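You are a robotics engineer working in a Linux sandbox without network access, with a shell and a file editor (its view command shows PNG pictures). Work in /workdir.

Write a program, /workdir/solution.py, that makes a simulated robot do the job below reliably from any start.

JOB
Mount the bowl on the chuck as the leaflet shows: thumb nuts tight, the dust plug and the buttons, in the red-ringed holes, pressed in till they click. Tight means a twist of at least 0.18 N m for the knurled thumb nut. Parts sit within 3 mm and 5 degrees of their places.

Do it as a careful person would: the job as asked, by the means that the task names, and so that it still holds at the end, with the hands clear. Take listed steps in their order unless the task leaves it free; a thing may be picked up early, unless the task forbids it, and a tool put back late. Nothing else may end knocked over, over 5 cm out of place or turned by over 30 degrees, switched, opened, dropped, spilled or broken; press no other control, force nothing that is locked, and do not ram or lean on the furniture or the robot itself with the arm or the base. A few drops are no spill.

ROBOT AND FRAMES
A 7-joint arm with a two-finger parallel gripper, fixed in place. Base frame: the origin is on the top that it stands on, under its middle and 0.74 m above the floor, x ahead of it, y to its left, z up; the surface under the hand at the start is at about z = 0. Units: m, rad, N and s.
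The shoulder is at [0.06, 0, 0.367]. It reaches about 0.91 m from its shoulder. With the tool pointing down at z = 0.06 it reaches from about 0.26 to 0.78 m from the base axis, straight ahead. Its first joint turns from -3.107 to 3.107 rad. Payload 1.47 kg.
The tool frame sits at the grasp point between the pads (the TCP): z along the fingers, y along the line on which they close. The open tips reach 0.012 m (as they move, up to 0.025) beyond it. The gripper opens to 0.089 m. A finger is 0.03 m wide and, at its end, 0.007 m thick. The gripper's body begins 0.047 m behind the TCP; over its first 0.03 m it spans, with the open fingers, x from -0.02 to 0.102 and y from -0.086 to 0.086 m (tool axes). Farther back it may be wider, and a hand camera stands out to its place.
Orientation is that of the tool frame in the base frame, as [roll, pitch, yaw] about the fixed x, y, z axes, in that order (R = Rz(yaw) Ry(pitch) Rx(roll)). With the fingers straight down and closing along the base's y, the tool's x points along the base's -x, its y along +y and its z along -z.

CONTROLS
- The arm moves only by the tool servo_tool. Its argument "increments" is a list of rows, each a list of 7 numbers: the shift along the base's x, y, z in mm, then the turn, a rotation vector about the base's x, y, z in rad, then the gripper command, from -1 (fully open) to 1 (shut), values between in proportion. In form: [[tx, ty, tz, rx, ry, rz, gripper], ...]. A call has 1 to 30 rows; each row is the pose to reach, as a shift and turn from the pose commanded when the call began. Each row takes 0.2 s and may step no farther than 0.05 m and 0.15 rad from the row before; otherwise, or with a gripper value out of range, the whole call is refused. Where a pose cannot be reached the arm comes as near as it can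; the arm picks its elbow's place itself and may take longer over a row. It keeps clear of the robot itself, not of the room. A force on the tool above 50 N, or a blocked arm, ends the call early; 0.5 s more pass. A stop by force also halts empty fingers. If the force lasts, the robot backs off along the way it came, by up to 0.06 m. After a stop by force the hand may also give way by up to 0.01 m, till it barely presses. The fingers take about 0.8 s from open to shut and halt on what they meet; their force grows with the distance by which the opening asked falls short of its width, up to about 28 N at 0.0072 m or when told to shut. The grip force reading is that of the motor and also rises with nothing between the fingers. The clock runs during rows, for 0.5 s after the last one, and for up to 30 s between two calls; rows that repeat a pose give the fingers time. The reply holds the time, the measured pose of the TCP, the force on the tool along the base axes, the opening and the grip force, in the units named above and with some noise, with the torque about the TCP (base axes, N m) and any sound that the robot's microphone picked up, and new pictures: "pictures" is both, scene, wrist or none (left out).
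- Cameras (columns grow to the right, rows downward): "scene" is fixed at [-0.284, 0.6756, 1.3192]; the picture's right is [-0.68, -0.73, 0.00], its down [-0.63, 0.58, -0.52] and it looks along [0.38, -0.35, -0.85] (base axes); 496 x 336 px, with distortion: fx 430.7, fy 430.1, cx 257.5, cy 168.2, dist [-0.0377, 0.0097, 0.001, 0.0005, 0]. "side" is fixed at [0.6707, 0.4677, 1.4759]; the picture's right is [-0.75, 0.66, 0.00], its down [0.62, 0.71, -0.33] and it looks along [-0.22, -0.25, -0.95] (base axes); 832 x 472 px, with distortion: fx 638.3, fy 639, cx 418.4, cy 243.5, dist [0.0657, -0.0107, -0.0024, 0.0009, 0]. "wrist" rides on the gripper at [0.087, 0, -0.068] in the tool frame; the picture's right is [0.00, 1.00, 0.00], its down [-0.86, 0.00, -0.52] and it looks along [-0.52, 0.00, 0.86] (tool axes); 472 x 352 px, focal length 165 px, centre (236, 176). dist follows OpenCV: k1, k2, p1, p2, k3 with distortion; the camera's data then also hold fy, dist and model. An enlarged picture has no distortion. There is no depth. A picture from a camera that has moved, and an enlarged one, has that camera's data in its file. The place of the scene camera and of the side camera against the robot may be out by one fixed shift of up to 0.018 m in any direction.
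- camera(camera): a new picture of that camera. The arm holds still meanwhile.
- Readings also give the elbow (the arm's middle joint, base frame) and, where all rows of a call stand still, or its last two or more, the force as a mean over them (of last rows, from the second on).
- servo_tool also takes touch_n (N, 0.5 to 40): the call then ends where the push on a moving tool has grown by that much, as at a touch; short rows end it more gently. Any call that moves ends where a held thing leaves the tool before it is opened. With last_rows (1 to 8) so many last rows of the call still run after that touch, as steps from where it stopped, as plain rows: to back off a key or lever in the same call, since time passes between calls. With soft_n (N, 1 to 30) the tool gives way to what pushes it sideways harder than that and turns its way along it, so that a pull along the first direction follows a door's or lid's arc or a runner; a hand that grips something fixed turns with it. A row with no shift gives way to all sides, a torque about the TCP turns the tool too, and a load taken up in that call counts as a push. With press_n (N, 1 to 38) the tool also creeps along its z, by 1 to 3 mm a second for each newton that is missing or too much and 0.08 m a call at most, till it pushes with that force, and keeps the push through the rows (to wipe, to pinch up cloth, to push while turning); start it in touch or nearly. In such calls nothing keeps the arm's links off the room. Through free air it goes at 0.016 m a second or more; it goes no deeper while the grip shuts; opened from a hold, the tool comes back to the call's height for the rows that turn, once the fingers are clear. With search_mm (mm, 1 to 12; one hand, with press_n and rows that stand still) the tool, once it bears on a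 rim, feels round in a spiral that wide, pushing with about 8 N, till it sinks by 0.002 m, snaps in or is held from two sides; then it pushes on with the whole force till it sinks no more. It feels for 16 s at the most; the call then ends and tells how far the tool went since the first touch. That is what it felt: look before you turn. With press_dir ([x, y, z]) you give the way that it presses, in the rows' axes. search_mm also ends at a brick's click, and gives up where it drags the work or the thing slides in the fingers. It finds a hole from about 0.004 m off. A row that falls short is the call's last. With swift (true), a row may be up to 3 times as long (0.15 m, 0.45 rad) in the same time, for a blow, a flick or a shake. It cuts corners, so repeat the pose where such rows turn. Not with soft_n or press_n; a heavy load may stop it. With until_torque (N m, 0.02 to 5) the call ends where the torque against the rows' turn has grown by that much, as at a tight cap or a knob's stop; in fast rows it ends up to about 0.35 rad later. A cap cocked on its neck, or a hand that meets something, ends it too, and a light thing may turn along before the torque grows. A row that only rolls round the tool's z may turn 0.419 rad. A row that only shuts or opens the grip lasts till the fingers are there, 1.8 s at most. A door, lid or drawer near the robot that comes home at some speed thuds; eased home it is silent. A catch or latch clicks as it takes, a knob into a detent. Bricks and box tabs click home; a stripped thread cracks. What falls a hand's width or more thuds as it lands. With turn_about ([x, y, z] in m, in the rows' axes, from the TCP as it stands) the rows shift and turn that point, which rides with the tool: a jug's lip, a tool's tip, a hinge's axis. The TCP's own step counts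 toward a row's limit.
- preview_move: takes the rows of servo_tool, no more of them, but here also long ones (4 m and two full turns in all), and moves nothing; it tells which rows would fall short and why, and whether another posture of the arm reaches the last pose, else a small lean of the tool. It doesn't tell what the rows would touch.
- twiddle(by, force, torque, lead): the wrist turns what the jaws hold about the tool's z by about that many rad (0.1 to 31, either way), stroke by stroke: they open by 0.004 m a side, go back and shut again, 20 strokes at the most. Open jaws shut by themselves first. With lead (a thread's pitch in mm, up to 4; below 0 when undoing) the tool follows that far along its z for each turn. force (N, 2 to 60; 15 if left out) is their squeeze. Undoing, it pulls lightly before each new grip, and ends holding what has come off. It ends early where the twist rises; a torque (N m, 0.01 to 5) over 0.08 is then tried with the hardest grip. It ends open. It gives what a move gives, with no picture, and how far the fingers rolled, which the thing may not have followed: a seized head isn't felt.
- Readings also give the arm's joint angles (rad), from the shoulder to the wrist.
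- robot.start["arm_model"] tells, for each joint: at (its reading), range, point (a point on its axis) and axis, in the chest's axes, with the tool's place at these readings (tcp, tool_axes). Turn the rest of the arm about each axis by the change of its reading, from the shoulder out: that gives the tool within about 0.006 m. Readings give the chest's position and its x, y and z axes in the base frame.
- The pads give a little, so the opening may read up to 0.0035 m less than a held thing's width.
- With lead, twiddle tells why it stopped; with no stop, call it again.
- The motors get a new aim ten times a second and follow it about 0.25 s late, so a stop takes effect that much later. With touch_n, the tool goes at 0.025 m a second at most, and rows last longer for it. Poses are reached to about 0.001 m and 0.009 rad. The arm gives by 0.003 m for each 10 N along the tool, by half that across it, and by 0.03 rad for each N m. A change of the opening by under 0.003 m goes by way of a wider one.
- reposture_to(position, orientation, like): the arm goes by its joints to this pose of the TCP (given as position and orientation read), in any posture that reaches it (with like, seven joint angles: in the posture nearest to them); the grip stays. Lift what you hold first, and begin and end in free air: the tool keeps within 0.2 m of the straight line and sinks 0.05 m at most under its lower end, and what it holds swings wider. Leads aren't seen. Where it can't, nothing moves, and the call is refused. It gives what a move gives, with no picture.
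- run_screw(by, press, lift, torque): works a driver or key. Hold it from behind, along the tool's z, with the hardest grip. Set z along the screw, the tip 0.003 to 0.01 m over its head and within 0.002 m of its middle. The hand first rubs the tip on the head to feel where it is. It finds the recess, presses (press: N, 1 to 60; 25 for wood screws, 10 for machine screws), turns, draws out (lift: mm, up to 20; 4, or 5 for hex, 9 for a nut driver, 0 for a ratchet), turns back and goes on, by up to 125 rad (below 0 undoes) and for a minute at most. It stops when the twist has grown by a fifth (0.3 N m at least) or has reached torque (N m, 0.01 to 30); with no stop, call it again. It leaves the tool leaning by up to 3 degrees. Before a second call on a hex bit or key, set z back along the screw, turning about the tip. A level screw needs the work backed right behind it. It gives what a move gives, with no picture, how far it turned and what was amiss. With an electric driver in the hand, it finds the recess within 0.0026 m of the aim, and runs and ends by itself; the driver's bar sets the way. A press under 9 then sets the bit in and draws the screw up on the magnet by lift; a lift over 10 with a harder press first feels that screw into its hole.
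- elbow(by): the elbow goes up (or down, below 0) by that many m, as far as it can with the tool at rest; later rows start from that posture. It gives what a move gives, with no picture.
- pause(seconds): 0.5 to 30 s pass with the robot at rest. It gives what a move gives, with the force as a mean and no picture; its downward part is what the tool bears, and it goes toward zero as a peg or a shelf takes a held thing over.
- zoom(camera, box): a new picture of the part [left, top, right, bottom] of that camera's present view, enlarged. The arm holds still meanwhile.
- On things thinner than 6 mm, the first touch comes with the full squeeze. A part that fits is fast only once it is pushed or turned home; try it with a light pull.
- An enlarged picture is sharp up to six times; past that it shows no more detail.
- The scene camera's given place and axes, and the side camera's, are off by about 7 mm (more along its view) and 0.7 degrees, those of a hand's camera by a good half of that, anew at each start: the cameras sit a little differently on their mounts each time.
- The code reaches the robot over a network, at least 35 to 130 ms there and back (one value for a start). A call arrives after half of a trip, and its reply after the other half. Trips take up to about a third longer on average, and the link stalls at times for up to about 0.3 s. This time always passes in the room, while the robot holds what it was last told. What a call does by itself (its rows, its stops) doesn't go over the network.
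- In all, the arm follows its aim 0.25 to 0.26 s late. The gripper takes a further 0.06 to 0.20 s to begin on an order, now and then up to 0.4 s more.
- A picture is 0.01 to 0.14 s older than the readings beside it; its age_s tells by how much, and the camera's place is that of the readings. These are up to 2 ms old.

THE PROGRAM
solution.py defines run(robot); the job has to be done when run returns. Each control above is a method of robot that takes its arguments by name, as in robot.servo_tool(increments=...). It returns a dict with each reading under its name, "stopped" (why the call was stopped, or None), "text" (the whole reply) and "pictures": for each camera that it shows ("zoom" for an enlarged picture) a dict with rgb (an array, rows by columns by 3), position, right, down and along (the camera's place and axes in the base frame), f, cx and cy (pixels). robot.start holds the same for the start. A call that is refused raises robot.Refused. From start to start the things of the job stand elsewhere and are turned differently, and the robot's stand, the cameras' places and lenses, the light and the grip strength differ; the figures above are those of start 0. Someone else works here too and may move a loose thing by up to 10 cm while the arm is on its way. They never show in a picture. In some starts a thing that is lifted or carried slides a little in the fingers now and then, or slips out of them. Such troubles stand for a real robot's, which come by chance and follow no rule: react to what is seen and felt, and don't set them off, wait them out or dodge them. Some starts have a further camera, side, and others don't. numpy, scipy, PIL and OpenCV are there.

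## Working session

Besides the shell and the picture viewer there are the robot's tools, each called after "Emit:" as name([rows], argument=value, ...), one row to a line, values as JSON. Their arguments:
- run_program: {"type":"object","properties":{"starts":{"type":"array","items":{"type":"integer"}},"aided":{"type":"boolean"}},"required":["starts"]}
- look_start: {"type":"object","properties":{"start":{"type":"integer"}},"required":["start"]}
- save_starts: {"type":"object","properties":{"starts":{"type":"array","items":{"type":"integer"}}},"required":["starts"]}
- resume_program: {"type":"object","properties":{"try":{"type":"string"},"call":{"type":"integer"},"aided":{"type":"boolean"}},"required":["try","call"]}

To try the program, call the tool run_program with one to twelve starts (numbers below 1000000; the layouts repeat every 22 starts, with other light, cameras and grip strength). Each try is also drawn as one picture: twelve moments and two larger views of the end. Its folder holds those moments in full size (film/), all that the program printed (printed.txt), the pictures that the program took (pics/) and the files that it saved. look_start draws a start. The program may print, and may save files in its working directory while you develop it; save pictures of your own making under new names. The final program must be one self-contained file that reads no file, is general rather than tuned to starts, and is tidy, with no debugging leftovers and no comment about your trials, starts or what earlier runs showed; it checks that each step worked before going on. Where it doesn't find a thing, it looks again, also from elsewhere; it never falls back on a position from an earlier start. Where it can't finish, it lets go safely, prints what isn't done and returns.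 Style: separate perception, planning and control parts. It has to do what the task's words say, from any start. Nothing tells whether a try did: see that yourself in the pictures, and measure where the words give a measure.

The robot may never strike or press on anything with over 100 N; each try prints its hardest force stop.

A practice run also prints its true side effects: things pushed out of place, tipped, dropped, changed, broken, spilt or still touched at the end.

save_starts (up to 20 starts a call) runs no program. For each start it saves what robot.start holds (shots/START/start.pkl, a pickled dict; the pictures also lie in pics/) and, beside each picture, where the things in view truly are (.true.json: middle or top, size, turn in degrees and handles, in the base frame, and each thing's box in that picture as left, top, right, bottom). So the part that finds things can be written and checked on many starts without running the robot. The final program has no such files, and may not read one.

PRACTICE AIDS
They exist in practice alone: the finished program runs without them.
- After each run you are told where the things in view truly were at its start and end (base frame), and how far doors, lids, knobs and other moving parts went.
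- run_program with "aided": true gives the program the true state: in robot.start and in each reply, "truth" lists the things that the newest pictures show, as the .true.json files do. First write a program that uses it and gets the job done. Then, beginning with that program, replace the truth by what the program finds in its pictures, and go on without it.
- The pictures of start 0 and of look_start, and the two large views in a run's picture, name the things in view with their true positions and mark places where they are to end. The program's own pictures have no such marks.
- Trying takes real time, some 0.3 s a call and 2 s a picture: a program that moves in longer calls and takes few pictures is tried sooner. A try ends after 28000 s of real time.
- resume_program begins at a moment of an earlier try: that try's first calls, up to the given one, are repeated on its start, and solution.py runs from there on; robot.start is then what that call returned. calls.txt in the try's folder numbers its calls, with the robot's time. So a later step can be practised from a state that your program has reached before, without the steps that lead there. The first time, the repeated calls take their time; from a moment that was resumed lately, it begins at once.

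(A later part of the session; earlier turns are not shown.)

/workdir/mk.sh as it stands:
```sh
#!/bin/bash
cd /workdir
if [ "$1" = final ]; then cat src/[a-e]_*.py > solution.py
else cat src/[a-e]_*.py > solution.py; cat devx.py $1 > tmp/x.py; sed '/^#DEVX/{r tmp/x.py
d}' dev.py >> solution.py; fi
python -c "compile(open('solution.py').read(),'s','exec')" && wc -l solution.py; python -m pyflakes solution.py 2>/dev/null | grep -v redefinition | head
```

```bash
cd /workdir && cat dev.py devx.py lg.sh pics.py && ./mk.sh
```

```text
# ---- development wrapper (not part of the final program) ----
import pickle, time, traceback, os
np.set_printoptions(precision=4, suppress=True, linewidth=200)
LOG = []; DATA = []; N = [0]; CUR = {}
def log(*a):
    LOG.append(' '.join(map(str, a)))
def say(*a):
    log('!!', *a); print('[%d]' % N[0], *a)
SKIP = {"joints allow a turn about the tool's z of",'text','pictures','truth','elbow','chest position','chest axes','joint angles','clock','position','orientation','force','moment','grip_width','grip_force','stopped','mean force'}
class Spy:
    def __init__(s, robot): s.r = robot; s.start = robot.start; s.Refused = robot.Refused
    def __getattr__(s, name):
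        def call(**k):
            N[0] += 1
            try: r = getattr(s.r, name)(**k)
            except s.r.Refused as e:
                log('REFUSED', name, str(e)[:150]); N[0] -= 1; raise
            if 'truth' in r: CUR['truth'] = r['truth']
            if name == 'zoom': CUR['pic'] = r['pictures']['zoom']; log(N[0], 'zoom', np.round(k['box']), r.get('position')); return r
            if 'position' not in r: log(N[0], name, r['text'][:300]); return r
            opts = {a: b for a, b in k.items() if a not in ('increments', 'position', 'orientation', 'like')}
            if name == 'servo_tool': opts = (len(k['increments']), np.round(k['increments'][-1][:3], 1).tolist(), round(k['increments'][-1][6], 2), opts)
            if name == 'reposture_to':
                opts = np.round(k['like'], 2)
                if np.abs(np.array(r['joint angles']) - k['like']).max() > .15: log('   posture differs', np.round(r['joint angles'], 2))
            log(N[0], '%.0fs' % r['clock'], name, opts, '->', r['position'], 'F', r.get('mean force', r['force']), 'M', r['moment'], 'w %.1f g%.0f' % (r['grip_width'] * 1e3, r['grip_force']), (r['stopped'] or '')[:75], {a: b for a, b in r.items() if a not in SKIP and not a.startswith('stopped')} or '')
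            return r
        return call
def traced(cls, name, show=lambda *a: ''):
    f = getattr(cls, name)
    def g(self, *a, **k):
        log('==', name, show(self, *a)); return f(self, *a, **k)
    setattr(cls, name, g)
D_ = lambda t: '%s %s %s' % (t.kind.name, t.stance, t.spot[:2, 3])
traced(Handler, 'inspect', lambda s, t: D_(t)); traced(Handler, 'take', lambda s, t, seat: D_(t)); traced(Handler, 'put_down', lambda s: s.hold.ends); traced(Handler, 'make_room')
traced(Handler, 'search', lambda s, k: k.name); traced(Job, 'fit', lambda s, t: D_(t)); traced(Job, 'mount', lambda s, t: t.kind.name)
_rec = Handler.recover
def recover(self, thing, setback):
    say('setback:', setback, D_(thing) if thing else ''); return _rec(self, thing, setback)
Handler.recover = recover
_trav = Handler.travel
def travel(self, ways):
    w = _trav(self, ways)
    if w is None: log('   no way')
    elif len(w.poses) == 6: log('   shove', w.poses[2][:3, 3], w.poses[3][:3, 3], 'cost %.1f' % w.cost)
    elif w.hold is not None:
        g = w.poses[2]; log('   way: ends', w.hold.ends, 'cost %.1f tilt %.2f open %.0f' % (w.cost, np.arccos(min(1, -g[2, 2])) * np.sign(g[2, 0]), 1e3 * (w.opening - w.hold.width)), 'goal', g[:3, 3])
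    return w
Handler.travel = travel
#DEVX
def run(robot):
    t0 = time.time(); spy = Spy(robot)
    try:
        job = Job(spy); CUR['job'] = job; main(job); say('done')
    except Stuck as e: say('STUCK', e, job.left_to_do())
    except Exception: say(traceback.format_exc()[-900:])
    finally:
        try: job.stand_clear()
        except Exception: say(traceback.format_exc()[-400:])
        print('calls', N[0], 'real %.0fs' % (time.time() - t0), 'cpu %.0fs' % time.process_time())
        open('log.txt', 'w').write('\n'.join(LOG)); pickle.dump(DATA, open('data.pkl', 'wb'))
def main(job): job.run()
def keep(tag, job, *more):
    DATA.append(dict(tag=tag, pic=CUR['pic'], tool=job.arm.tool.copy(), opening=job.arm.opening, cam=job.eye.mount @ job.eye.seat,
                     cast=job.eye.lens.cast, level=job.eye.lens.level, truth=CUR.get('truth'), call=N[0], more=more))
_slid = Handler.jaw_has_slid
def has_slid(self):
    k, before = self.hold.kind, self.hold.tool.copy(); r = _slid(self)
    keep('hand', self, k.name, before)
    if r:
        m, t = pose_gap(np.linalg.inv(before), np.linalg.inv(self.hold.tool)); log('   slid', k.name, np.round(m * 1e3, 1), 'pitch %.1f' % np.degrees(t[1]))
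    return r
Handler.jaw_has_slid = has_slid
_sm = shows_mounted
def shows_mounted(view, seat):
    c = _sm(view, seat); keep('seat', CUR['job'], seat.kind.name, seat.frame)
    if not c: say('not seen', seat.kind.name)
    return c
_rr = red_rings
def red_rings(view, jaw, leeway):
    r = _rr(view, jaw, leeway)
    if leeway < .005: log('   rings', [None if x is None else np.round(1e3 * (apply(np.linalg.inv(jaw), x) - h)[:2], 1) for x, h in zip(r, RED_HOLES)]); keep('rings', CUR['job'], jaw)
    return r
_pt = Job.press_top
def press_top(self, seat, force):
    e = _pt(self, seat, force); log('   top excess %.1f' % (e * 1e3), seat.kind.name, force); return e
Job.press_top = press_top
_ins = Job.insert
def insert(self, kind, goal):
    n = N[0]; ok = _ins(self, kind, goal); log('   insert', kind.name, ok, 'calls', N[0] - n, 'off', np.round(1e3 * (self.arm.tool - goal)[:3, 3], 1))
    if not ok: say('insert failed', kind.name)
    return ok
Job.insert = insert
_cu = Eye.close_up
def close_up(self, point, radius):
    v = _cu(self, point, radius); v.call = N[0]; v.rec = dict(pic=CUR['pic'], tool=self.arm.tool.copy(), opening=self.arm.opening, cam=self.mount @ self.seat, cast=self.lens.cast, level=self.lens.level, truth=CUR.get('truth'), call=N[0]); return v
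Eye.close_up = close_up
_me = measure
def measure(views, guess, leeway, fine=True):
    t, m = _me(views, guess, leeway, fine)
    if fine:
        tr = [x for v in views for x in v.rec['truth'] or [] if np.linalg.norm(np.array(x['centre']) - t.middle) < .012]
        log('   measured', t.stance, '%.2f' % m, 'head %.0f' % np.degrees(t.heading), 'true tilt %s err %s' % (tr[0]['tilt'], np.round(1e3 * (t.middle - tr[0]['centre']), 1)) if tr else '')
        if guess.kind.topples: DATA.append(dict(tag='measure', kind=guess.kind.name, guess=guess.spot, recs=[v.rec for v in views], true=tr[0] if tr else None, found=(t.stance, t.spot)))
    return t, m
#!/bin/bash
# lg.sh run from to [width]
awk -v a=$2 -v b=$3 '{ if ($1 ~ /^[0-9]+$/) n=$1; if (n>=a && n<=b) print }' runs/$1/log.txt | grep -v ' zoom ' | sed "s/servo_tool //; s/reposture_to/rep/; s/'touch_n': /t/; s/the force on the tool changed by as much as was asked.*the com/TOUCH/; s/stopped in row/row/; s/, {})/)/; s/'press_dir': \[0, 0, -1\], //; s/ M \[[^]]*\]//; s/, /,/g" | cut -c1-${4:-190}
import sys,glob,re
from dset import *
def zoomfiles(run):
    calls=[int(l.split()[0]) for l in open(f'runs/{run}/log.txt') if ' zoom ' in l[:12]]
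    files=sorted(glob.glob(f'runs/{run}/pics/*_zoom.png'),key=lambda f:int(f.split('/')[-1].split('_')[0]))
    assert len(calls)==len(files),(len(calls),len(files))
    return dict(zip(calls,files))
if __name__=='__main__':
    ims=[]
    for a in sys.argv[1:]:
        if '_' in a: Z=zoomfiles(a); continue
        c=int(a); c=min(k for k in Z if k>=c)
        im=np.array(Image.open(Z[c]).convert('RGB')); cv2.putText(im,str(c),(5,22),0,.7,(0,255,0),2); ims.append(im)
    sheet(ims,4,size=(378,282))
1991 solution.py
```

Emit:
run_program(starts=[0,1,2,5,6,8,10,11,12,14,16], aided=true)

```text
start 0: the program ran to its end; ended at 1958 s after 853 calls; force stops 0; side effects: none; picture: runs/027_start0/film.png
truly, at the start (base frame, m): bowl jaw middle [0.204, 0.254, 0.005], turned -17.0 degrees; bowl jaw middle [0.185, 0.52, 0.005], turned 105.0 degrees; bowl jaw middle [0.435, 0.308, 0.005], turned 25.0 degrees; bowl jaw middle [0.383, 0.496, 0.005], turned 95.0 degrees; upturned cherry bowl middle [0.497, -0.313, 0.035], turned -35.0 degrees; red dust plug middle [-0.014, -0.23, 0.02], turned 70.0 degrees; knurled thumb nut middle [0.478, 0.127, 0.009], turned -75.0 degrees; rubber button middle [0.337, -0.069, 0.015], turned -163.0 degrees; rubber button middle [0.506, 0.011, 0.015], turned -42.0 degrees; knurled thumb nut middle [0.53, 0.07, 0.009], turned -31.0 degrees; rubber button middle [0.205, -0.433, 0.015], turned 33.0 degrees; knurled thumb nut middle [0.491, -0.064, 0.009], turned -159.0 degrees; rubber button middle [0.145, -0.051, 0.015], turned 46.0 degrees; rubber button middle [0.407, -0.122, 0.015], turned -85.0 degrees; knurled thumb nut middle [0.557, 0.006, 0.009], turned 42.0 degrees; rubber button middle [0.159, -0.22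, 0.015], turned -168.0 degrees
truly, at the end (base frame, m): bowl jaw middle [0.399, 0.07, 0.093], turned -90.0 degrees; bowl jaw middle [0.329, 0.001, 0.093], turned 179.0 degrees; bowl jaw middle [0.33, 0.139, 0.093], turned -1.0 degrees; bowl jaw middle [0.261, 0.071, 0.093], turned 89.0 degrees; upturned cherry bowl middle [0.497, -0.313, 0.035], turned -35.0 degrees; red dust plug middle [0.33, 0.07, 0.088], turned -170.0 degrees; knurled thumb nut middle [0.376, 0.07, 0.107], turned -75.0 degrees; rubber button middle [0.412, 0.036, 0.104], turned -73.0 degrees; rubber button middle [0.412, 0.105, 0.104], turned -13.0 degrees; knurled thumb nut middle [0.33, 0.116, 0.107], turned 67.0 degrees; rubber button middle [0.247, 0.036, 0.104], turned 50.0 degrees; rubber button middle [0.295, -0.012, 0.104], turned 107.0 degrees; knurled thumb nut middle [0.284, 0.07, 0.107], turned 137.0 degrees; rubber button middle [0.145, -0.051, 0.015], turned 46.0 degrees; rubber button middle [0.364, 0.152, 0.104], turned -40.0 degrees; knurled thumb nut middle [0.33, 0.024, 0.107], turned 51.0 degrees
[427] setback: the fingers could not get round the button button upright [ 0.1447 -0.051 ]
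[483] setback: the button is not where it was button upright [ 0.1542 -0.3814]
[508] not seen button
[547] setback: the fingers could not get round the button button upright [ 0.1445 -0.0508]
[567] setback: the fingers could not get round the button button upright [ 0.1449 -0.0511]
[587] setback: the fingers could not get round the button button upright [ 0.1446 -0.0509]
[607] setback: the fingers could not get round the button button upright [ 0.1446 -0.0512]
[627] setback: the fingers could not get round the button button upright [ 0.1445 -0.0506]
[647] setback: the fingers could not get round the button button upright [ 0.1446 -0.0512]
[667] setback: the fingers could not get round the button button upright [ 0.1446 -0.0513]
[687] setback: the fingers could not get round the button button upright [ 0.1445 -0.0511]
[707] setback: the fingers could not get round the button button upright [ 0.1448 -0.0509]
[727] setback: the fingers could not get round the button button upright [ 0.1447 -0.051 ]
[747] setback: the fingers could not get round the button button upright [ 0.1445 -0.051 ]
[767] setback: the fingers could not get round the button button upright [ 0.1445 -0.0509]
[787] setback: the fingers could not get round the button button upright [ 0.1448 -0.0509]
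[807] setback: the fingers could not get round the button button upright [ 0.1442 -0.0508]
[827] setback: the fingers could not get round the button button upright [ 0.1447 -0.051 ]
[847] setback: the fingers could not get round the button button upright [ 0.1446 -0.0509]
[852] STUCK a button could not be mounted ['button (1)', 'bowl (1)']
calls 853 real 2113s cpu 122s

start 1: the program ran to its end; ended at 1573 s after 556 calls; force stops 0; side effects: none; picture: runs/027_start1/film.png
truly, at the start (base frame, m): bowl jaw middle [0.224, 0.166, 0.005], turned 123.0 degrees; bowl jaw middle [0.333, 0.393, 0.005], turned -84.0 degrees; bowl jaw middle [0.438, 0.159, 0.005], turned -71.0 degrees; bowl jaw middle [0.486, 0.36, 0.005], turned -1.0 degrees; upturned cherry bowl middle [0.433, -0.341, 0.035], turned -98.0 degrees; red dust plug middle [0.399, -0.202, 0.02], turned -26.0 degrees; knurled thumb nut middle [0.624, -0.31, 0.009], turned -10.0 degrees; rubber button middle [0.458, -0.15, 0.015], turned -125.0 degrees; rubber button middle [0.087, -0.511, 0.015], turned -81.0 degrees; knurled thumb nut middle [0.464, -0.015, 0.009], turned 164.0 degrees; rubber button middle [0.075, -0.324, 0.015], turned 10.0 degrees; rubber button middle [0.305, -0.333, 0.015], turned 102.0 degrees; knurled thumb nut middle [0.355, -0.567, 0.009], turned -19.0 degrees; rubber button middle [0.506, -0.207, 0.015], turned -59.0 degrees; rubber button middle [0.552, -0.283, 0.015], turned 148.0 degrees; knurled thumb nut middle [0.582, -0.212, 0.009], turned 21.0 degrees
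truly, at the end (base frame, m): bowl jaw middle [0.399, -0.08, 0.093], turned -90.0 degrees; bowl jaw middle [0.261, -0.08, 0.093], turned 90.0 degrees; bowl jaw middle [0.33, -0.149, 0.093], turned 180.0 degrees; bowl jaw middle [0.329, -0.011, 0.093], turned 2.0 degrees; upturned cherry bowl middle [0.33, -0.08, 0.133], turned -54.0 degrees; red dust plug middle [0.33, -0.08, 0.088], turned -11.0 degrees; knurled thumb nut middle [0.376, -0.08, 0.107], turned 74.0 degrees; rubber button middle [0.296, -0.162, 0.104], turned -126.0 degrees; rubber button middle [0.248, -0.114, 0.104], turned -21.0 degrees; knurled thumb nut middle [0.284, -0.08, 0.107], turned 161.0 degrees; rubber button middle [0.294, 0.001, 0.104], turned 100.0 degrees; rubber button middle [0.412, -0.114, 0.104], turned 87.0 degrees; knurled thumb nut middle [0.33, -0.034, 0.107], turned 6.0 degrees; rubber button middle [0.364, -0.162, 0.104], turned -74.0 degrees; rubber button middle [0.362, 0.003, 0.104], turned 178.0 degrees; knurled thumb nut middle [0.33, -0.126, 0.107], turned 16.0 degrees
[507] not seen button
[532] not seen button
[555] done
calls 556 real 1682s cpu 79s

start 2: the program ran to its end; ended at 2331 s after 796 calls; force stops 0; side effects: none; picture: runs/027_start2/film.png
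truly, at the start (base frame, m): bowl jaw middle [0.227, 0.09, 0.005], turned -21.0 degrees; bowl jaw middle [0.212, 0.271, 0.005], turned -150.0 degrees; bowl jaw middle [0.389, 0.083, 0.005], turned -92.0 degrees; bowl jaw middle [0.401, 0.313, 0.005], turned -177.0 degrees; upturned cherry bowl middle [0.388, -0.52, 0.035], turned -85.0 degrees; red dust plug middle [0.385, -0.272, 0.02], turned 43.0 degrees; knurled thumb nut middle [0.42, -0.085, 0.009], turned 160.0 degrees; rubber button middle [0.258, -0.465, 0.015], turned -7.0 degrees; rubber button middle [0.188, -0.327, 0.015], turned 140.0 degrees; knurled thumb nut middle [0.457, -0.374, 0.009], turned -151.0 degrees; rubber button middle [0.375, -0.337, 0.015], turned -109.0 degrees; rubber button middle [0.215, -0.659, 0.015], turned -75.0 degrees; knurled thumb nut middle [0.521, -0.356, 0.009], turned 76.0 degrees; rubber button middle [0.374, -0.404, 0.015], turned -78.0 degrees; rubber button middle [0.026, -0.457, 0.015], turned 10.0 degrees; knurled thumb nut middle [0.583, -0.424, 0.009], turned 139.0 degrees
truly, at the end (base frame, m): bowl jaw middle [0.28, -0.249, 0.093], turned -180.0 degrees; bowl jaw middle [0.279, -0.111, 0.093], turned 1.0 degrees; bowl jaw middle [0.349, -0.18, 0.093], turned -90.0 degrees; bowl jaw middle [0.211, -0.18, 0.093], turned 90.0 degrees; upturned cherry bowl middle [0.388, -0.52, 0.035], turned -85.0 degrees; red dust plug middle [0.28, -0.18, 0.088], turned 99.0 degrees; knurled thumb nut middle [0.28, -0.226, 0.107], turned 26.0 degrees; rubber button middle [0.313, -0.098, 0.104], turned 113.0 degrees; rubber button middle [0.246, -0.263, 0.104], turned -130.0 degrees; knurled thumb nut middle [0.326, -0.18, 0.107], turned -20.0 degrees; rubber button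 middle [0.313, -0.261, 0.104], turned -76.0 degrees; rubber button middle [0.198, -0.146, 0.104], turned -135.0 degrees; knurled thumb nut middle [0.28, -0.134, 0.107], turned 77.0 degrees; rubber button middle [0.362, -0.145, 0.104], turned -63.0 degrees; rubber button middle [0.245, -0.239, 0.025], turned 179.0 degrees; knurled thumb nut middle [0.234, -0.18, 0.107], turned 105.0 degrees
[81] setback: the fingers did not close on the dust plug as they should dust plug upright [ 0.3851 -0.2721]
[90] setback: the dust plug cannot be reached dust plug lying [ 0.3432 -0.3138]
[242] setback: the jaw is not in the fingers jaw upright [0.2116 0.2711]
[621] setback: the button is not in the fingers button upright [ 0.0258 -0.4576]
[645] not seen button
[671] not seen button
[794] STUCK no further button was found ['button (1)', 'bowl (1)']
calls 795 real 2527s cpu 119s

start 5: the program ran to its end; ended at 1619 s after 601 calls; force stops 0; side effects: none; picture: runs/027_start5/film.png
truly, at the start (base frame, m): bowl jaw middle [0.241, 0.138, 0.005], turned -11.0 degrees; bowl jaw middle [0.096, 0.382, 0.005], turned 169.0 degrees; bowl jaw middle [0.453, 0.144, 0.005], turned 58.0 degrees; bowl jaw middle [0.382, 0.377, 0.005], turned -66.0 degrees; upturned cherry bowl middle [0.42, -0.37, 0.035], turned -90.0 degrees; red dust plug middle [0.107, -0.404, 0.02], turned -78.0 degrees; knurled thumb nut middle [0.507, -0.137, 0.009], turned -44.0 degrees; rubber button middle [0.486, -0.206, 0.015], turned 3.0 degrees; rubber button middle [0.229, -0.529, 0.015], turned -92.0 degrees; knurled thumb nut middle [0.371, -0.489, 0.009], turned -119.0 degrees; rubber button middle [0.5, -0.078, 0.015], turned -50.0 degrees; rubber button middle [0.436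, -0.191, 0.015], turned -9.0 degrees; knurled thumb nut middle [0.454, -0.145, 0.009], turned -116.0 degrees; rubber button middle [0.312, -0.306, 0.009], turned -79.0 degrees; rubber button middle [0.277, -0.162, 0.009], turned -7.0 degrees; knurled thumb nut middle [0.554, -0.192, 0.009], turned -63.0 degrees
truly, at the end (base frame, m): bowl jaw middle [0.33, -0.099, 0.093], turned -179.0 degrees; bowl jaw middle [0.261, -0.031, 0.093], turned 90.0 degrees; bowl jaw middle [0.399, -0.03, 0.093], turned -90.0 degrees; bowl jaw middle [0.33, 0.039, 0.093], turned 0.0 degrees; upturned cherry bowl middle [0.33, -0.031, 0.133], turned -91.0 degrees; red dust plug middle [0.33, -0.03, 0.088], turned -18.0 degrees; knurled thumb nut middle [0.376, -0.03, 0.107], turned -17.0 degrees; rubber button middle [0.412, 0.004, 0.104], turned 33.0 degrees; rubber button middle [0.248, -0.065, 0.104], turned -92.0 degrees; knurled thumb nut middle [0.284, -0.03, 0.107], turned -49.0 degrees; rubber button middle [0.364, -0.112, 0.104], turned -65.0 degrees; rubber button middle [0.412, -0.064, 0.104], turned 6.0 degrees; knurled thumb nut middle [0.33, -0.076, 0.107], turned -163.0 degrees; rubber button middle [0.296, 0.052, 0.104], turned 81.0 degrees; rubber button middle [0.296, -0.113, 0.104], turned -106.0 degrees; knurled thumb nut middle [0.33, 0.016, 0.107], turned -53.0 degrees
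[548] not seen button
[575] not seen button
[599] done
calls 600 real 1754s cpu 83s

start 6: the program ran to its end; ended at 1882 s after 698 calls; force stops 0; side effects: none; picture: runs/027_start6/film.png
truly, at the start (base frame, m): bowl jaw middle [0.158, 0.303, 0.005], turned 38.0 degrees; bowl jaw middle [0.185, 0.538, 0.005], turned -18.0 degrees; bowl jaw middle [0.39, 0.382, 0.005], turned 176.0 degrees; bowl jaw middle [0.381, 0.571, 0.005], turned -55.0 degrees; upturned cherry bowl middle [0.407, -0.17, 0.035], turned -88.0 degrees; red dust plug middle [0.511, 0.261, 0.02], turned -161.0 degrees; knurled thumb nut middle [0.151, 0.033, 0.009], turned -172.0 degrees; rubber button middle [0.074, -0.26, 0.015], turned 128.0 degrees; rubber button middle [0.534, -0.003, 0.015], turned -70.0 degrees; knurled thumb nut middle [0.459, 0.234, 0.009], turned 21.0 degrees; rubber button middle [0.346, -0.028, 0.015], turned -131.0 degrees; rubber button middle [0.311, -0.297, 0.015], turned 89.0 degrees; knurled thumb nut middle [0.417, 0.051, 0.009], turned -71.0 degrees; rubber button middle [0.358, -0.312, 0.015], turned 6.0 degrees; rubber button middle [0.533, -0.183, 0.015], turned -18.0 degrees; knurled thumb nut middle [0.643, 0.022, 0.009], turned -48.0 degrees
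truly, at the end (base frame, m): bowl jaw middle [0.399, 0.169, 0.093], turned -91.0 degrees; bowl jaw middle [0.261, 0.17, 0.093], turned 90.0 degrees; bowl jaw middle [0.331, 0.239, 0.093], turned -1.0 degrees; bowl jaw middle [0.33, 0.101, 0.093], turned -180.0 degrees; upturned cherry bowl middle [0.407, -0.17, 0.035], turned -88.0 degrees; red dust plug middle [0.33, 0.17, 0.088], turned -147.0 degrees; knurled thumb nut middle [0.151, 0.033, 0.009], turned -172.0 degrees; rubber button middle [0.074, -0.26, 0.015], turned 128.0 degrees; rubber button middle [0.534, -0.003, 0.015], turned -70.0 degrees; knurled thumb nut middle [0.284, 0.17, 0.107], turned -86.0 degrees; rubber button middle [0.311, -0.297, 0.015], turned 89.0 degrees; knurled thumb nut middle [0.376, 0.17, 0.107], turned -37.0 degrees; rubber button middle [0.358, -0.312, 0.015], turned 6.0 degrees; rubber button middle [0.533, -0.183, 0.015], turned -18.0 degrees; knurled thumb nut middle [0.33, 0.216, 0.107], turned 78.0 degrees; rubber button middle [0.6, -0.1, 0.015], turned -135.0 degrees
[56] setback: the fingers did not close on the thumb nut as they should thumb nut upright [0.4169 0.0514]
[278] setback: the fingers could not get round the thumb nut thumb nut upright [0.1502 0.0329]
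[372] setback: the fingers could not get round the thumb nut thumb nut upright [0.1505 0.0327]
[398] setback: the fingers could not get round the thumb nut thumb nut upright [0.1499 0.0327]
[419] setback: the fingers could not get round the thumb nut thumb nut upright [0.1505 0.0332]
[440] setback: the fingers could not get round the thumb nut thumb nut upright [0.1505 0.0322]
[461] setback: the fingers could not get round the thumb nut thumb nut upright [0.1502 0.0325]
[482] setback: the fingers could not get round the thumb nut thumb nut upright [0.1499 0.0328]
[503] setback: the fingers could not get round the thumb nut thumb nut upright [0.1499 0.0329]
[524] setback: the fingers could not get round the thumb nut thumb nut upright [0.1503 0.0326]
[545] setback: the fingers could not get round the thumb nut thumb nut upright [0.1502 0.0328]
[566] setback: the fingers could not get round the thumb nut thumb nut upright [0.15   0.0326]
[587] setback: the fingers could not get round the thumb nut thumb nut upright [0.1502 0.0329]
[608] setback: the fingers could not get round the thumb nut thumb nut upright [0.1503 0.0331]
[629] setback: the fingers could not get round the thumb nut thumb nut upright [0.1502 0.0327]
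[650] setback: the fingers could not get round the thumb nut thumb nut upright [0.1503 0.0329]
[671] setback: the fingers could not get round the thumb nut thumb nut upright [0.1501 0.0327]
[692] setback: the fingers could not get round the thumb nut thumb nut upright [0.1497 0.033 ]
[697] STUCK a thumb nut could not be mounted ['thumb nut (1)', 'button (8)', 'bowl (1)']
calls 698 real 1930s cpu 84s

start 8: the program ran to its end; ended at 1937 s after 635 calls; force stops 0; side effects: none; picture: runs/027_start8/film.png
truly, at the start (base frame, m): bowl jaw middle [0.282, 0.153, 0.005], turned 19.0 degrees; bowl jaw middle [0.211, 0.422, 0.005], turned 143.0 degrees; bowl jaw middle [0.473, 0.136, 0.005], turned -77.0 degrees; bowl jaw middle [0.42, 0.34, 0.005], turned 102.0 degrees; upturned cherry bowl middle [0.47, -0.488, 0.035], turned -46.0 degrees; red dust plug middle [0.225, -0.549, 0.02], turned -68.0 degrees; knurled thumb nut middle [0.479, -0.138, 0.009], turned -122.0 degrees; rubber button middle [0.254, -0.234, 0.015], turned 76.0 degrees; rubber button middle [0.35, -0.221, 0.015], turned 165.0 degrees; knurled thumb nut middle [0.329, -0.47, 0.009], turned 172.0 degrees; rubber button middle [0.595, -0.225, 0.015], turned -78.0 degrees; rubber button middle [0.105, -0.192, 0.015], turned -33.0 degrees; knurled thumb nut middle [0.637, -0.28, 0.009], turned 170.0 degrees; rubber button middle [0.589, -0.333, 0.015], turned 156.0 degrees; rubber button middle [0.062, -0.447, 0.015], turned 16.0 degrees; knurled thumb nut middle [0.55, -0.085, 0.009], turned 11.0 degrees
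truly, at the end (base frame, m): bowl jaw middle [0.329, -0.149, 0.093], turned 178.0 degrees; bowl jaw middle [0.261, -0.08, 0.093], turned 90.0 degrees; bowl jaw middle [0.399, -0.08, 0.093], turned -90.0 degrees; bowl jaw middle [0.33, -0.011, 0.093], turned 0.0 degrees; upturned cherry bowl middle [0.329, -0.08, 0.133], turned -1.0 degrees; red dust plug middle [0.33, -0.08, 0.088], turned -8.0 degrees; knurled thumb nut middle [0.33, -0.126, 0.107], turned 156.0 degrees; rubber button middle [0.248, -0.115, 0.104], turned -47.0 degrees; rubber button middle [0.294, -0.161, 0.104], turned -149.0 degrees; knurled thumb nut middle [0.284, -0.08, 0.107], turned 139.0 degrees; rubber button middle [0.412, -0.114, 0.104], turned -63.0 degrees; rubber button middle [0.362, -0.163, 0.104], turned 12.0 degrees; knurled thumb nut middle [0.33, -0.034, 0.107], turned -70.0 degrees; rubber button middle [0.412, -0.045, 0.104], turned 170.0 degrees; rubber button middle [0.248, -0.047, 0.104], turned 91.0 degrees; knurled thumb nut middle [0.376, -0.08, 0.107], turned -35.0 degrees
[384] setback: the button is not where it was button upright [ 0.093  -0.1902]
[555] not seen button
[630] done
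calls 631 real 2113s cpu 83s

start 10: the program ran to its end; ended at 1949 s after 740 calls; force stops 0; side effects: none; picture: runs/027_start10/film.png
truly, at the start (base frame, m): bowl jaw middle [0.009, 0.29, 0.005], turned 91.0 degrees; bowl jaw middle [-0.239, 0.184, 0.005], turned -49.0 degrees; bowl jaw middle [0.001, 0.48, 0.005], turned 84.0 degrees; bowl jaw middle [-0.238, 0.437, 0.005], turned 54.0 degrees; upturned cherry bowl middle [0.532, 0.506, 0.035], turned 179.0 degrees; red dust plug middle [0.427, 0.059, 0.02], turned 57.0 degrees; knurled thumb nut middle [0.38, 0.409, 0.009], turned 80.0 degrees; rubber button middle [0.488, 0.087, 0.015], turned -162.0 degrees; rubber button middle [0.353, 0.452, 0.015], turned -163.0 degrees; knurled thumb nut middle [0.285, 0.53, 0.009], turned 161.0 degrees; rubber button middle [0.598, 0.155, 0.015], turned -55.0 degrees; rubber button middle [0.39, 0.308, 0.015], turned -110.0 degrees; knurled thumb nut middle [0.348, 0.611, 0.009], turned 128.0 degrees; rubber button middle [0.5, 0.352, 0.015], turned -48.0 degrees; rubber button middle [0.334, 0.527, 0.015], turned -11.0 degrees; knurled thumb nut middle [0.319, 0.467, 0.009], turned -76.0 degrees
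truly, at the end (base frame, m): bowl jaw middle [0.23, 0.261, 0.093], turned -180.0 degrees; bowl jaw middle [0.161, 0.33, 0.093], turned 90.0 degrees; bowl jaw middle [0.299, 0.331, 0.093], turned -89.0 degrees; bowl jaw middle [0.23, 0.399, 0.093], turned 0.0 degrees; upturned cherry bowl middle [0.231, 0.33, 0.133], turned -166.0 degrees; red dust plug middle [0.23, 0.33, 0.088], turned 132.0 degrees; knurled thumb nut middle [0.23, 0.284, 0.107], turned 135.0 degrees; rubber button middle [0.196, 0.412, 0.104], turned -103.0 degrees; rubber button middle [0.264, 0.248, 0.104], turned 46.0 degrees; knurled thumb nut middle [0.276, 0.33, 0.107], turned 36.0 degrees; rubber button middle [0.148, 0.296, 0.104], turned 6.0 degrees; rubber button middle [0.264, 0.412, 0.104], turned 45.0 degrees; knurled thumb nut middle [0.23, 0.376, 0.107], turned -54.0 degrees; rubber button middle [0.312, 0.365, 0.104], turned -33.0 degrees; rubber button middle [0.313, 0.297, 0.104], turned -26.0 degrees; knurled thumb nut middle [0.184, 0.33, 0.107], turned -97.0 degrees
[213] setback: the fingers could not get round the thumb nut thumb nut upright [0.3195 0.4672]
[305] setback: the thumb nut cannot be looked at thumb nut upright [-0.1856  0.1561]
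[328] setback: the fingers could not get round the thumb nut thumb nut upright [0.3193 0.4674]
[345] setback: the fingers could not get round the thumb nut thumb nut upright [0.3191 0.4676]
[363] setback: the fingers could not get round the thumb nut thumb nut upright [0.3195 0.4674]
[473] setback: the fingers did not close on the button as they should button lying [0.0372 0.4658]
[739] done
calls 740 real 2221s cpu 181s

start 11: the program ran to its end; ended at 2060 s after 367 calls; force stops 0; side effects: bj jaw3 is still touched; picture: runs/027_start11/film.png
truly, at the start (base frame, m): bowl jaw middle [0.006, 0.318, 0.005], turned 66.0 degrees; bowl jaw middle [-0.126, 0.41, 0.005], turned -135.0 degrees; bowl jaw middle [0.16, 0.414, 0.005], turned 146.0 degrees; bowl jaw middle [0.008, 0.573, 0.005], turned -44.0 degrees; upturned cherry bowl middle [0.649, 0.125, 0.035], turned -176.0 degrees; red dust plug middle [0.39, 0.261, 0.02], turned -75.0 degrees; knurled thumb nut middle [0.411, 0.184, 0.009], turned 51.0 degrees; rubber button middle [0.58, -0.243, 0.015], turned -146.0 degrees; rubber button middle [0.495, 0.176, 0.015], turned 113.0 degrees; knurled thumb nut middle [0.481, 0.291, 0.009], turned -15.0 degrees; rubber button middle [0.376, -0.202, 0.015], turned -136.0 degrees; rubber button middle [0.545, -0.175, 0.015], turned 51.0 degrees; knurled thumb nut middle [0.511, -0.003, 0.009], turned -94.0 degrees; rubber button middle [0.15, -0.052, 0.015], turned -52.0 degrees; rubber button middle [0.521, -0.268, 0.015], turned -101.0 degrees; knurled thumb nut middle [0.618, -0.079, 0.009], turned -177.0 degrees
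truly, at the end (base frame, m): bowl jaw middle [0.303, 0.261, 0.093], turned -45.0 degrees; bowl jaw middle [0.206, 0.261, 0.093], turned 45.0 degrees; bowl jaw middle [0.302, 0.163, 0.093], turned -137.0 degrees; bowl jaw middle [0.205, 0.164, 0.093], turned 133.0 degrees; upturned cherry bowl middle [0.649, 0.125, 0.035], turned -176.0 degrees; red dust plug middle [0.255, 0.212, 0.088], turned -59.0 degrees; knurled thumb nut middle [0.287, 0.18, 0.107], turned -1.0 degrees; rubber button middle [0.58, -0.243, 0.015], turned -146.0 degrees; rubber button middle [0.495, 0.176, 0.015], turned 113.0 degrees; knurled thumb nut middle [0.287, 0.245, 0.107], turned -1.0 degrees; rubber button middle [0.376, -0.202, 0.015], turned -136.0 degrees; rubber button middle [0.545, -0.175, 0.015], turned 51.0 degrees; knurled thumb nut middle [0.222, 0.245, 0.107], turned 46.0 degrees; rubber button middle [0.15, -0.052, 0.015], turned -52.0 degrees; rubber button middle [0.521, -0.268, 0.015], turned -101.0 degrees; knurled thumb nut middle [0.222, 0.18, 0.107], turned 92.0 degrees
[94] setback: the fingers could not get round the jaw jaw upright [0.1599 0.4144]
[366] STUCK a thumb nut does not get tight on its jaw ['thumb nut (1)', 'button (8)', 'bowl (1)']
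calls 367 real 2727s cpu 40s

start 12: the program ran to its end; ended at 2363 s after 963 calls; force stops 0; side effects: bj jaw1 is still touched; picture: runs/027_start12/film.png
truly, at the start (base frame, m): bowl jaw middle [0.078, 0.278, 0.005], turned 45.0 degrees; bowl jaw middle [0.202, 0.458, 0.005], turned 54.0 degrees; bowl jaw middle [0.078, 0.606, 0.005], turned -34.0 degrees; upturned cherry bowl middle [0.658, -0.027, 0.035], turned -108.0 degrees; red dust plug middle [0.363, -0.189, 0.02], turned -12.0 degrees; knurled thumb nut middle [0.209, 0.083, 0.009], turned 71.0 degrees; rubber button middle [0.156, 0.016, 0.015], turned 129.0 degrees; rubber button middle [0.586, -0.211, 0.015], turned -23.0 degrees; knurled thumb nut middle [0.482, 0.157, 0.009], turned -100.0 degrees; rubber button middle [0.423, 0.032, 0.015], turned 60.0 degrees; rubber button middle [0.312, 0.053, 0.009], turned 49.0 degrees; knurled thumb nut middle [0.372, 0.081, 0.009], turned -3.0 degrees; rubber button middle [0.47, 0.315, 0.015], turned -127.0 degrees; rubber button middle [0.507, -0.226, 0.015], turned -105.0 degrees; knurled thumb nut middle [0.52, 0.075, 0.009], turned 106.0 degrees; rubber button middle [0.39, 0.255, 0.015], turned 178.0 degrees
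truly, at the end (base frame, m): bowl jaw middle [0.302, 0.163, 0.093], turned -137.0 degrees; bowl jaw middle [0.205, 0.164, 0.093], turned 133.0 degrees; bowl jaw middle [0.303, 0.261, 0.093], turned -45.0 degrees; bowl jaw middle [0.205, 0.261, 0.093], turned 45.0 degrees; upturned cherry bowl middle [0.658, -0.027, 0.035], turned -108.0 degrees; red dust plug middle [0.254, 0.212, 0.088], turned 78.0 degrees; knurled thumb nut middle [0.222, 0.245, 0.107], turned 72.0 degrees; rubber button middle [0.156, 0.016, 0.015], turned 129.0 degrees; rubber button middle [0.172, 0.18, 0.104], turned -23.0 degrees; knurled thumb nut middle [0.287, 0.245, 0.107], turned -163.0 degrees; rubber button middle [0.337, 0.247, 0.104], turned 90.0 degrees; rubber button middle [0.172, 0.246, 0.104], turned 168.0 degrees; knurled thumb nut middle [0.287, 0.18, 0.107], turned -9.0 degrees; rubber button middle [0.336, 0.177, 0.104], turned -126.0 degrees; rubber button middle [0.22, 0.294, 0.104], turned -30.0 degrees; knurled thumb nut middle [0.222, 0.18, 0.107], turned 36.0 degrees
[200] insert failed jaw
[204] insert failed jaw
[205] setback: the jaw does not go onto its seat jaw upright [-0.1481  0.2477]
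[341] setback: the fingers did not close on the thumb nut as they should thumb nut upright [0.5195 0.0753]
[449] setback: the fingers could not get round the button button upright [0.1559 0.0163]
[600] not seen button
[618] setback: the fingers could not get round the button button upright [0.156  0.0163]
[642] setback: the fingers could not get round the button button upright [0.1561 0.0161]
[665] setback: the fingers could not get round the button button upright [0.156 0.016]
[687] setback: the fingers could not get round the button button upright [0.156  0.0161]
[708] setback: the fingers could not get round the button button upright [0.156  0.0162]
[732] setback: the fingers could not get round the button button upright [0.1561 0.016 ]
[754] setback: the fingers could not get round the button button upright [0.156  0.0159]
[777] setback: the fingers could not get round the button button upright [0.156  0.0162]
[799] setback: the fingers could not get round the button button upright [0.156  0.0161]
[821] setback: the fingers could not get round the button button upright [0.1559 0.016 ]
[844] setback: the fingers could not get round the button button upright [0.1561 0.0161]
[866] setback: the fingers could not get round the button button upright [0.1561 0.016 ]
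[888] setback: the fingers could not get round the button button upright [0.1557 0.0163]
[910] setback: the fingers could not get round the button button upright [0.1561 0.0164]
[931] setback: the fingers could not get round the button button upright [0.156  0.0164]
[955] setback: the fingers could not get round the button button upright [0.1561 0.016 ]
[961] STUCK a button could not be mounted ['button (1)', 'bowl (1)']
calls 962 real 3505s cpu 148s

start 14: the program ran to its end; ended at 1376 s after 482 calls; force stops 0; side effects: none; picture: runs/027_start14/film.png
truly, at the start (base frame, m): bowl jaw middle [0.217, 0.121, 0.005], turned 87.0 degrees; bowl jaw middle [0.074, 0.274, 0.005], turned 81.0 degrees; bowl jaw middle [0.186, 0.459, 0.005], turned -1.0 degrees; bowl jaw middle [-0.031, 0.469, 0.005], turned -6.0 degrees; upturned cherry bowl middle [0.7, 0.545, 0.035], turned 72.0 degrees; red dust plug middle [0.453, 0.626, 0.02], turned -176.0 degrees; knurled thumb nut middle [0.654, 0.372, 0.009], turned -148.0 degrees; rubber button middle [0.621, 0.025, 0.015], turned 76.0 degrees; rubber button middle [0.841, 0.202, 0.015], turned 51.0 degrees; knurled thumb nut middle [0.373, 0.619, 0.009], turned -49.0 degrees; rubber button middle [0.533, 0.39, 0.015], turned 51.0 degrees; rubber button middle [0.578, 0.044, 0.015], turned 8.0 degrees; knurled thumb nut middle [0.485, 0.563, 0.009], turned -98.0 degrees; rubber button middle [0.607, -0.021, 0.015], turned 115.0 degrees; rubber button middle [0.551, 0.106, 0.015], turned 40.0 degrees; knurled thumb nut middle [0.411, 0.454, 0.009], turned 80.0 degrees
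truly, at the end (base frame, m): bowl jaw middle [0.399, 0.33, 0.093], turned -90.0 degrees; bowl jaw middle [0.33, 0.399, 0.093], turned 0.0 degrees; bowl jaw middle [0.33, 0.261, 0.093], turned -180.0 degrees; bowl jaw middle [0.261, 0.33, 0.093], turned 90.0 degrees; upturned cherry bowl middle [0.7, 0.545, 0.035], turned 72.0 degrees; red dust plug middle [0.33, 0.33, 0.088], turned -101.0 degrees; knurled thumb nut middle [0.33, 0.376, 0.107], turned 179.0 degrees; rubber button middle [0.621, 0.025, 0.015], turned 76.0 degrees; rubber button middle [0.841, 0.202, 0.015], turned 51.0 degrees; knurled thumb nut middle [0.376, 0.33, 0.107], turned -37.0 degrees; rubber button middle [0.533, 0.39, 0.015], turned 51.0 degrees; rubber button middle [0.578, 0.044, 0.015], turned 8.0 degrees; knurled thumb nut middle [0.33, 0.284, 0.107], turned -133.0 degrees; rubber button middle [0.607, -0.021, 0.015], turned 115.0 degrees; rubber button middle [0.551, 0.106, 0.015], turned 40.0 degrees; knurled thumb nut middle [0.344, 0.418, 0.025], turned -80.0 degrees
[79] setback: the fingers did not close on the dust plug as they should dust plug upright [0.4532 0.6264]
[327] setback: the thumb nut is not in the fingers thumb nut upright [-0.1804  0.3811]
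[345] setback: the thumb nut is not in the fingers thumb nut lying [-0.1554  0.3758]
[364] setback: the thumb nut is not in the fingers thumb nut lying [-0.1567  0.3754]
[382] setback: the thumb nut is not in the fingers thumb nut upright [-0.1089  0.4764]
[476] STUCK no further thumb nut was found ['thumb nut (1)', 'button (8)', 'bowl (1)']
calls 477 real 1688s cpu 285s

start 16: the program ran to its end; ended at 1289 s after 441 calls; force stops 0; side effects: none; picture: runs/027_start16/film.png
truly, at the start (base frame, m): bowl jaw middle [0.242, 0.182, 0.005], turned -12.0 degrees; bowl jaw middle [0.14, 0.374, 0.005], turned -126.0 degrees; bowl jaw middle [0.41, 0.165, 0.005], turned 80.0 degrees; bowl jaw middle [0.39, 0.377, 0.005], turned -68.0 degrees; upturned cherry bowl middle [0.38, -0.331, 0.035], turned -4.0 degrees; red dust plug middle [0.5, -0.066, 0.02], turned -2.0 degrees; knurled thumb nut middle [0.068, -0.262, 0.009], turned -47.0 degrees; rubber button middle [0.262, -0.188, 0.015], turned 98.0 degrees; rubber button middle [0.283, -0.493, 0.015], turned -29.0 degrees; knurled thumb nut middle [0.509, -0.127, 0.009], turned 134.0 degrees; rubber button middle [0.003, -0.363, 0.015], turned 82.0 degrees; rubber button middle [0.222, -0.54, 0.015], turned -15.0 degrees; knurled thumb nut middle [0.575, -0.305, 0.009], turned -112.0 degrees; rubber button middle [0.082, -0.448, 0.015], turned 143.0 degrees; rubber button middle [0.133, -0.138, 0.015], turned -68.0 degrees; knurled thumb nut middle [0.421, 0.034, 0.009], turned -165.0 degrees
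truly, at the end (base frame, m): bowl jaw middle [0.349, -0.029, 0.093], turned -89.0 degrees; bowl jaw middle [0.211, -0.03, 0.093], turned 90.0 degrees; bowl jaw middle [0.28, 0.039, 0.093], turned 0.0 degrees; bowl jaw middle [0.28, -0.099, 0.093], turned -180.0 degrees; upturned cherry bowl middle [0.38, -0.331, 0.035], turned -4.0 degrees; red dust plug middle [0.28, -0.03, 0.088], turned -17.0 degrees; knurled thumb nut middle [0.28, 0.016, 0.107], turned 36.0 degrees; rubber button middle [0.262, -0.188, 0.015], turned 98.0 degrees; rubber button middle [0.283, -0.493, 0.015], turned -29.0 degrees; knurled thumb nut middle [0.326, -0.03, 0.107], turned 158.0 degrees; rubber button middle [0.003, -0.363, 0.015], turned 82.0 degrees; rubber button middle [0.222, -0.54, 0.015], turned -15.0 degrees; knurled thumb nut middle [0.234, -0.03, 0.11], turned -16.0 degrees; rubber button middle [0.082, -0.448, 0.015], turned 143.0 degrees; rubber button middle [-0.02, -0.48, 0.015], turned -107.0 degrees; knurled thumb nut middle [-0.02, 0.44, 0.009], turned -80.0 degrees
[205] insert failed jaw
[212] insert failed jaw
[213] setback: the jaw does not go onto its seat jaw upright [0.39   0.3768]
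[254] insert failed jaw
[284] setback: the fingers could not get round the jaw jaw upright [0.3399 0.2808]
[428] STUCK a thumb nut does not get tight on its jaw ['thumb nut (2)', 'button (8)', 'bowl (1)']
calls 429 real 1390s cpu 48s
```

```bash
cd /workdir; ./lg.sh 027_start0 410 432 220; echo; ./lg.sh 027_start6 262 282 220; echo; ./lg.sh 027_start12 432 452 220
```

```text
410 1274s (1,[0.0,0.0,0.0],0.22) -> [0.3646,0.153,0.1285] F [0.2,0.24,-0.36] w 34.1 g0  
411 1275s (6,[0.0,0.0,44.7],0.22) -> [0.3646,0.1521,0.173] F [0.0,-0.1,0.0] w 34.1 g0  
== mount button
== inspect button upright [ 0.1395 -0.057 ]
413 1281s rep [-0.61 -0.51  0.57  2.76  0.16  1.17  2.7 ] -> [0.276,-0.0278,0.2201] F [0.3,-0.5,0.1] w 34.1 g0  
414 1282s rep [-0.64 -0.33  0.63  2.82  0.12  0.94  2.77] -> [0.276,-0.0278,0.1658] F [0.3,0.4,0.8] w 34.1 g0  
415 1283s (1,[0.0,0.0,0.0],-1.0) -> [0.276,-0.028,0.1657] F [-0.01,0.02,-0.1] w 88.4 g0  
418 1291s rep [-1.9   0.63  1.06  1.98 -0.34  1.56 -2.7 ] -> [0.268,-0.2798,0.2023] F [-0.4,0.0,-0.2] w 88.4 g0  
   measured upright 0.86 head 0 true tilt 0 err [-0.3  0.  -0.5]
== take button upright [ 0.1447 -0.051 ]
421 1295s (1,[0.0,0.0,0.0],0.22) -> [0.268,-0.2798,0.2023] F [0.07,-0.03,0.11] w 34.4 g0  
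422 1297s rep [-1.3   0.79  0.74  2.21 -0.35  1.62 -2.74] -> [0.2206,-0.0948,0.1231] F [0.4,-0.5,-0.4] w 34.4 g0  
   way: ends upright cost 9.4 tilt 1.20 open 16 goal [ 0.156  -0.0575  0.0366]
424 1300s (2,[0.0,-0.0,-57.3],0.22,{t5}) -> [0.2214,-0.0942,0.0657] F [-0.4,0.1,0.1] w 34.4 g0  
425 1304s (17,[-64.6,37.3,-29.0],0.22,{t4}) -> [0.16,-0.0602,0.0388] F [-1.5,-0.1,1.2] w 34.4 g0 row 17: the force on the tool changed by as much as was asked; t 
426 1306s (8,[60.6,-34.6,26.8],0.22) -> [0.2218,-0.0966,0.0662] F [-0.1,-0.5,0.0] w 34.4 g0  
427 1307s (2,[0.0,0.0,57.3],0.22) -> [0.2219,-0.0939,0.1248] F [0.2,0.6,0.5] w 34.4 g0  
!! setback: the fingers could not get round the button button upright [ 0.1447 -0.051 ]
428 1308s (1,[0.0,0.0,5.2],0.22) -> [0.2219,-0.094,0.1287] F [-0.2,0.0,0.9] w 34.4 g0  
429 1309s rep [-1.31  0.67  0.78  2.23 -0.27  1.68 -2.78] -> [0.2221,-0.094,0.1601] F [0.3,-0.4,-0.5] w 34.4 g0  
430 1312s rep [-0.9  -0.34 -0.65  2.86  0.08  1.2  -2.76] -> [0.121,-0.1249,0.1766] F [-0.2,-0.7,-0.1] w 34.4 g0  
431 1313s (1,[0.0,0.0,0.0],-1.0) -> [0.1206,-0.1252,0.1765] F [0.26,0.04,0.11] w 88.9 g0  
== inspect button upright [ 0.1658 -0.2194]

262 817s (3,[0.4,0.1,34.3],1.0) -> [0.376,0.1701,0.1747] F [0.7,0.4,0.8] w 0.0 g18  
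   top excess -0.1 thumb nut 3
== mount thumb nut
== inspect thumb nut upright [0.1495 0.0279]
263 821s rep [ 0.17 -0.34 -0.56  2.85 -0.1   0.92 -2.78] -> [0.2632,-0.0544,0.1618] F [0.6,-0.2,0.8] w 0.0 g19  
264 823s (1,[0.0,0.0,0.0],-1.0) -> [0.2634,-0.0545,0.1625] F [-0.08,0.21,0.04] w 88.9 g0  
267 827s rep [ 0.57 -1.14  0.    2.98  0.    1.3  -0.27] -> [0.213,0.0989,0.2746] F [-0.5,0.2,0.5] w 88.9 g0  
   measured upright 0.91 head 0 true tilt 0 err [-0.8 -0.1  0. ]
== take thumb nut upright [0.1502 0.0329]
270 830s (1,[0.0,0.0,0.0],0.06) -> [0.2131,0.0988,0.2745] F [0.19,-0.06,-0.21] w 42.1 g0  
271 833s rep [ 0.99 -0.89 -0.53  2.87  1.38  0.15 -1.18] -> [0.4044,0.1952,0.3882] F [-0.4,0.3,0.0] w 42.1 g0  
272 835s rep [ 1.42 -0.63 -1.06  2.75  2.74 -1.01 -2.1 ] -> [0.1705,0.0278,0.2198] F [-0.5,-0.7,0.8] w 42.1 g0  
273 836s rep [ 1.9  -0.58 -1.62  2.82  2.47 -0.69 -1.92] -> [0.1705,0.0271,0.127] F [-0.2,-0.2,0.2] w 42.1 g0  
   way: ends upright cost 9.0 tilt -0.30 open 16 goal [0.1591 0.0305 0.0353]
275 839s (2,[0.0,0.0,-53.7],0.06,{t5}) -> [0.1701,0.0272,0.0731] F [0.2,-0.2,-0.7] w 42.1 g0  
276 840s (8,[-11.4,3.1,-38.2],0.06,{t4}) -> [0.1674,0.0281,0.0647] F [-0.1,-0.6,0.6] w 42.1 g0  {'out of reach,approached as far as the arm can': "row 3 (row 3: the arm would meet the robot's body; short by 0.005 m and 0
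277 841s (1,[3.1,-0.6,8.8],0.06) -> [0.1709,0.0274,0.0729] F [0.7,0.6,0.8] w 42.1 g0  
278 842s (2,[0.0,0.0,53.7],0.06) -> [0.1705,0.0266,0.1265] F [1.2,0.1,-0.4] w 42.1 g0  
!! setback: the fingers could not get round the thumb nut thumb nut upright [0.1502 0.0329]
279 843s (1,[0.0,0.0,3.5],0.06) -> [0.1711,0.0272,0.1298] F [0.1,0.0,-0.8] w 42.1 g0  
280 845s rep [ 1.85 -0.52 -1.14  2.75  2.62 -0.55 -1.03] -> [0.2184,0.14,0.1708] F [0.4,0.5,-0.6] w 42.1 g0  
281 847s rep [ 1.86 -0.66 -0.51  2.88  2.74 -0.9  -0.19] -> [0.1264,0.1072,0.2216] F [0.0,0.4,-0.5] w 42.1 g0  
282 848s (1,[0.0,0.0,0.0],-1.0) -> [0.1264,0.1075,0.2216] F [-0.07,0.17,0.23] w 88.4 g0  

== mount button
== inspect button upright [0.1559 0.017 ]
433 1481s rep [ 0.9  -0.58  0.2   2.85 -0.03  1.18  2.75] -> [0.1707,0.1561,0.22] F [0.4,-0.1,0.5] w 34.0 g0  
434 1482s rep [ 0.89 -0.4   0.22  2.92 -0.06  0.94  2.79] -> [0.1704,0.1561,0.1655] F [-0.1,0.1,-0.3] w 34.0 g0  
435 1483s (1,[0.0,0.0,0.0],-1.0) -> [0.1704,0.1561,0.1654] F [0.13,0.18,0.02] w 88.7 g0  
438 1490s rep [ 0.41 -0.39 -0.85  2.81 -0.24  0.95 -2.69] -> [0.2692,-0.0646,0.1659] F [0.3,-0.1,0.2] w 88.7 g0  
   measured upright 0.77 head 0 true tilt 0 err [-0.1  0.3 -0.5]
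== take button upright [0.1559 0.0163]
441 1494s (1,[0.0,0.0,0.0],0.22) -> [0.2692,-0.0645,0.1659] F [0.0,0.07,-0.11] w 34.9 g0  
442 1497s rep [ 0.77 -0.16 -1.    2.65 -1.47  0.   -0.27] -> [0.4915,-0.0011,0.2287] F [0.3,0.6,0.7] w 34.9 g0  
443 1501s rep [ 1.12  0.07 -1.14  2.49 -2.7  -0.95  2.15] -> [0.2542,0.0919,0.2236] F [-0.2,-0.8,0.0] w 34.9 g0  
444 1502s rep [ 0.95  0.3  -0.99  2.72 -2.76 -0.65  2.73] -> [0.1704,0.0161,0.1281] F [0.1,-0.4,-0.2] w 34.9 g0  
   way: ends seated cost 4.1 tilt -0.35 open 16 goal [0.1574 0.0163 0.0422]
446 1505s (2,[0.0,-0.0,-48.3],0.22,{t5}) -> [0.1708,0.0166,0.0803] F [0.4,0.0,-0.5] w 34.9 g0  
447 1506s (9,[-13.7,0.0,-37.6],0.22,{t4}) -> [0.1639,0.0158,0.0604] F [0.5,1.1,0.5] w 34.9 g0  {'out of reach,approached as far as the arm can': "row 6 (row 6: the arm would meet the robot's body; short by 0.005 m and 0.
448 1508s (3,[7.2,0.5,19.4],0.22) -> [0.1706,0.0172,0.0787] F [-0.5,-0.1,0.9] w 34.9 g0  
449 1508s (2,[0.0,0.0,48.3],0.22) -> [0.1696,0.0179,0.128] F [0.6,-0.5,0.5] w 34.9 g0  
!! setback: the fingers could not get round the button button upright [0.1559 0.0163]
450 1509s (1,[0.0,0.0,2.0],0.22) -> [0.1705,0.0179,0.1298] F [1.0,0.6,-0.5] w 34.9 g0  
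451 1512s rep [ 2.12  0.66 -2.46  2.47 -2.91 -1.54  2.59] -> [0.1699,0.018,0.3702] F [0.0,-0.6,0.1] w 34.9 g0  
452 1514s rep [ 1.71  0.31 -1.71  2.49 -2.2  -0.69  2.55] -> [0.3741,0.132,0.2111] F [0.6,-0.8,-0.9] w 34.9 g0  
```

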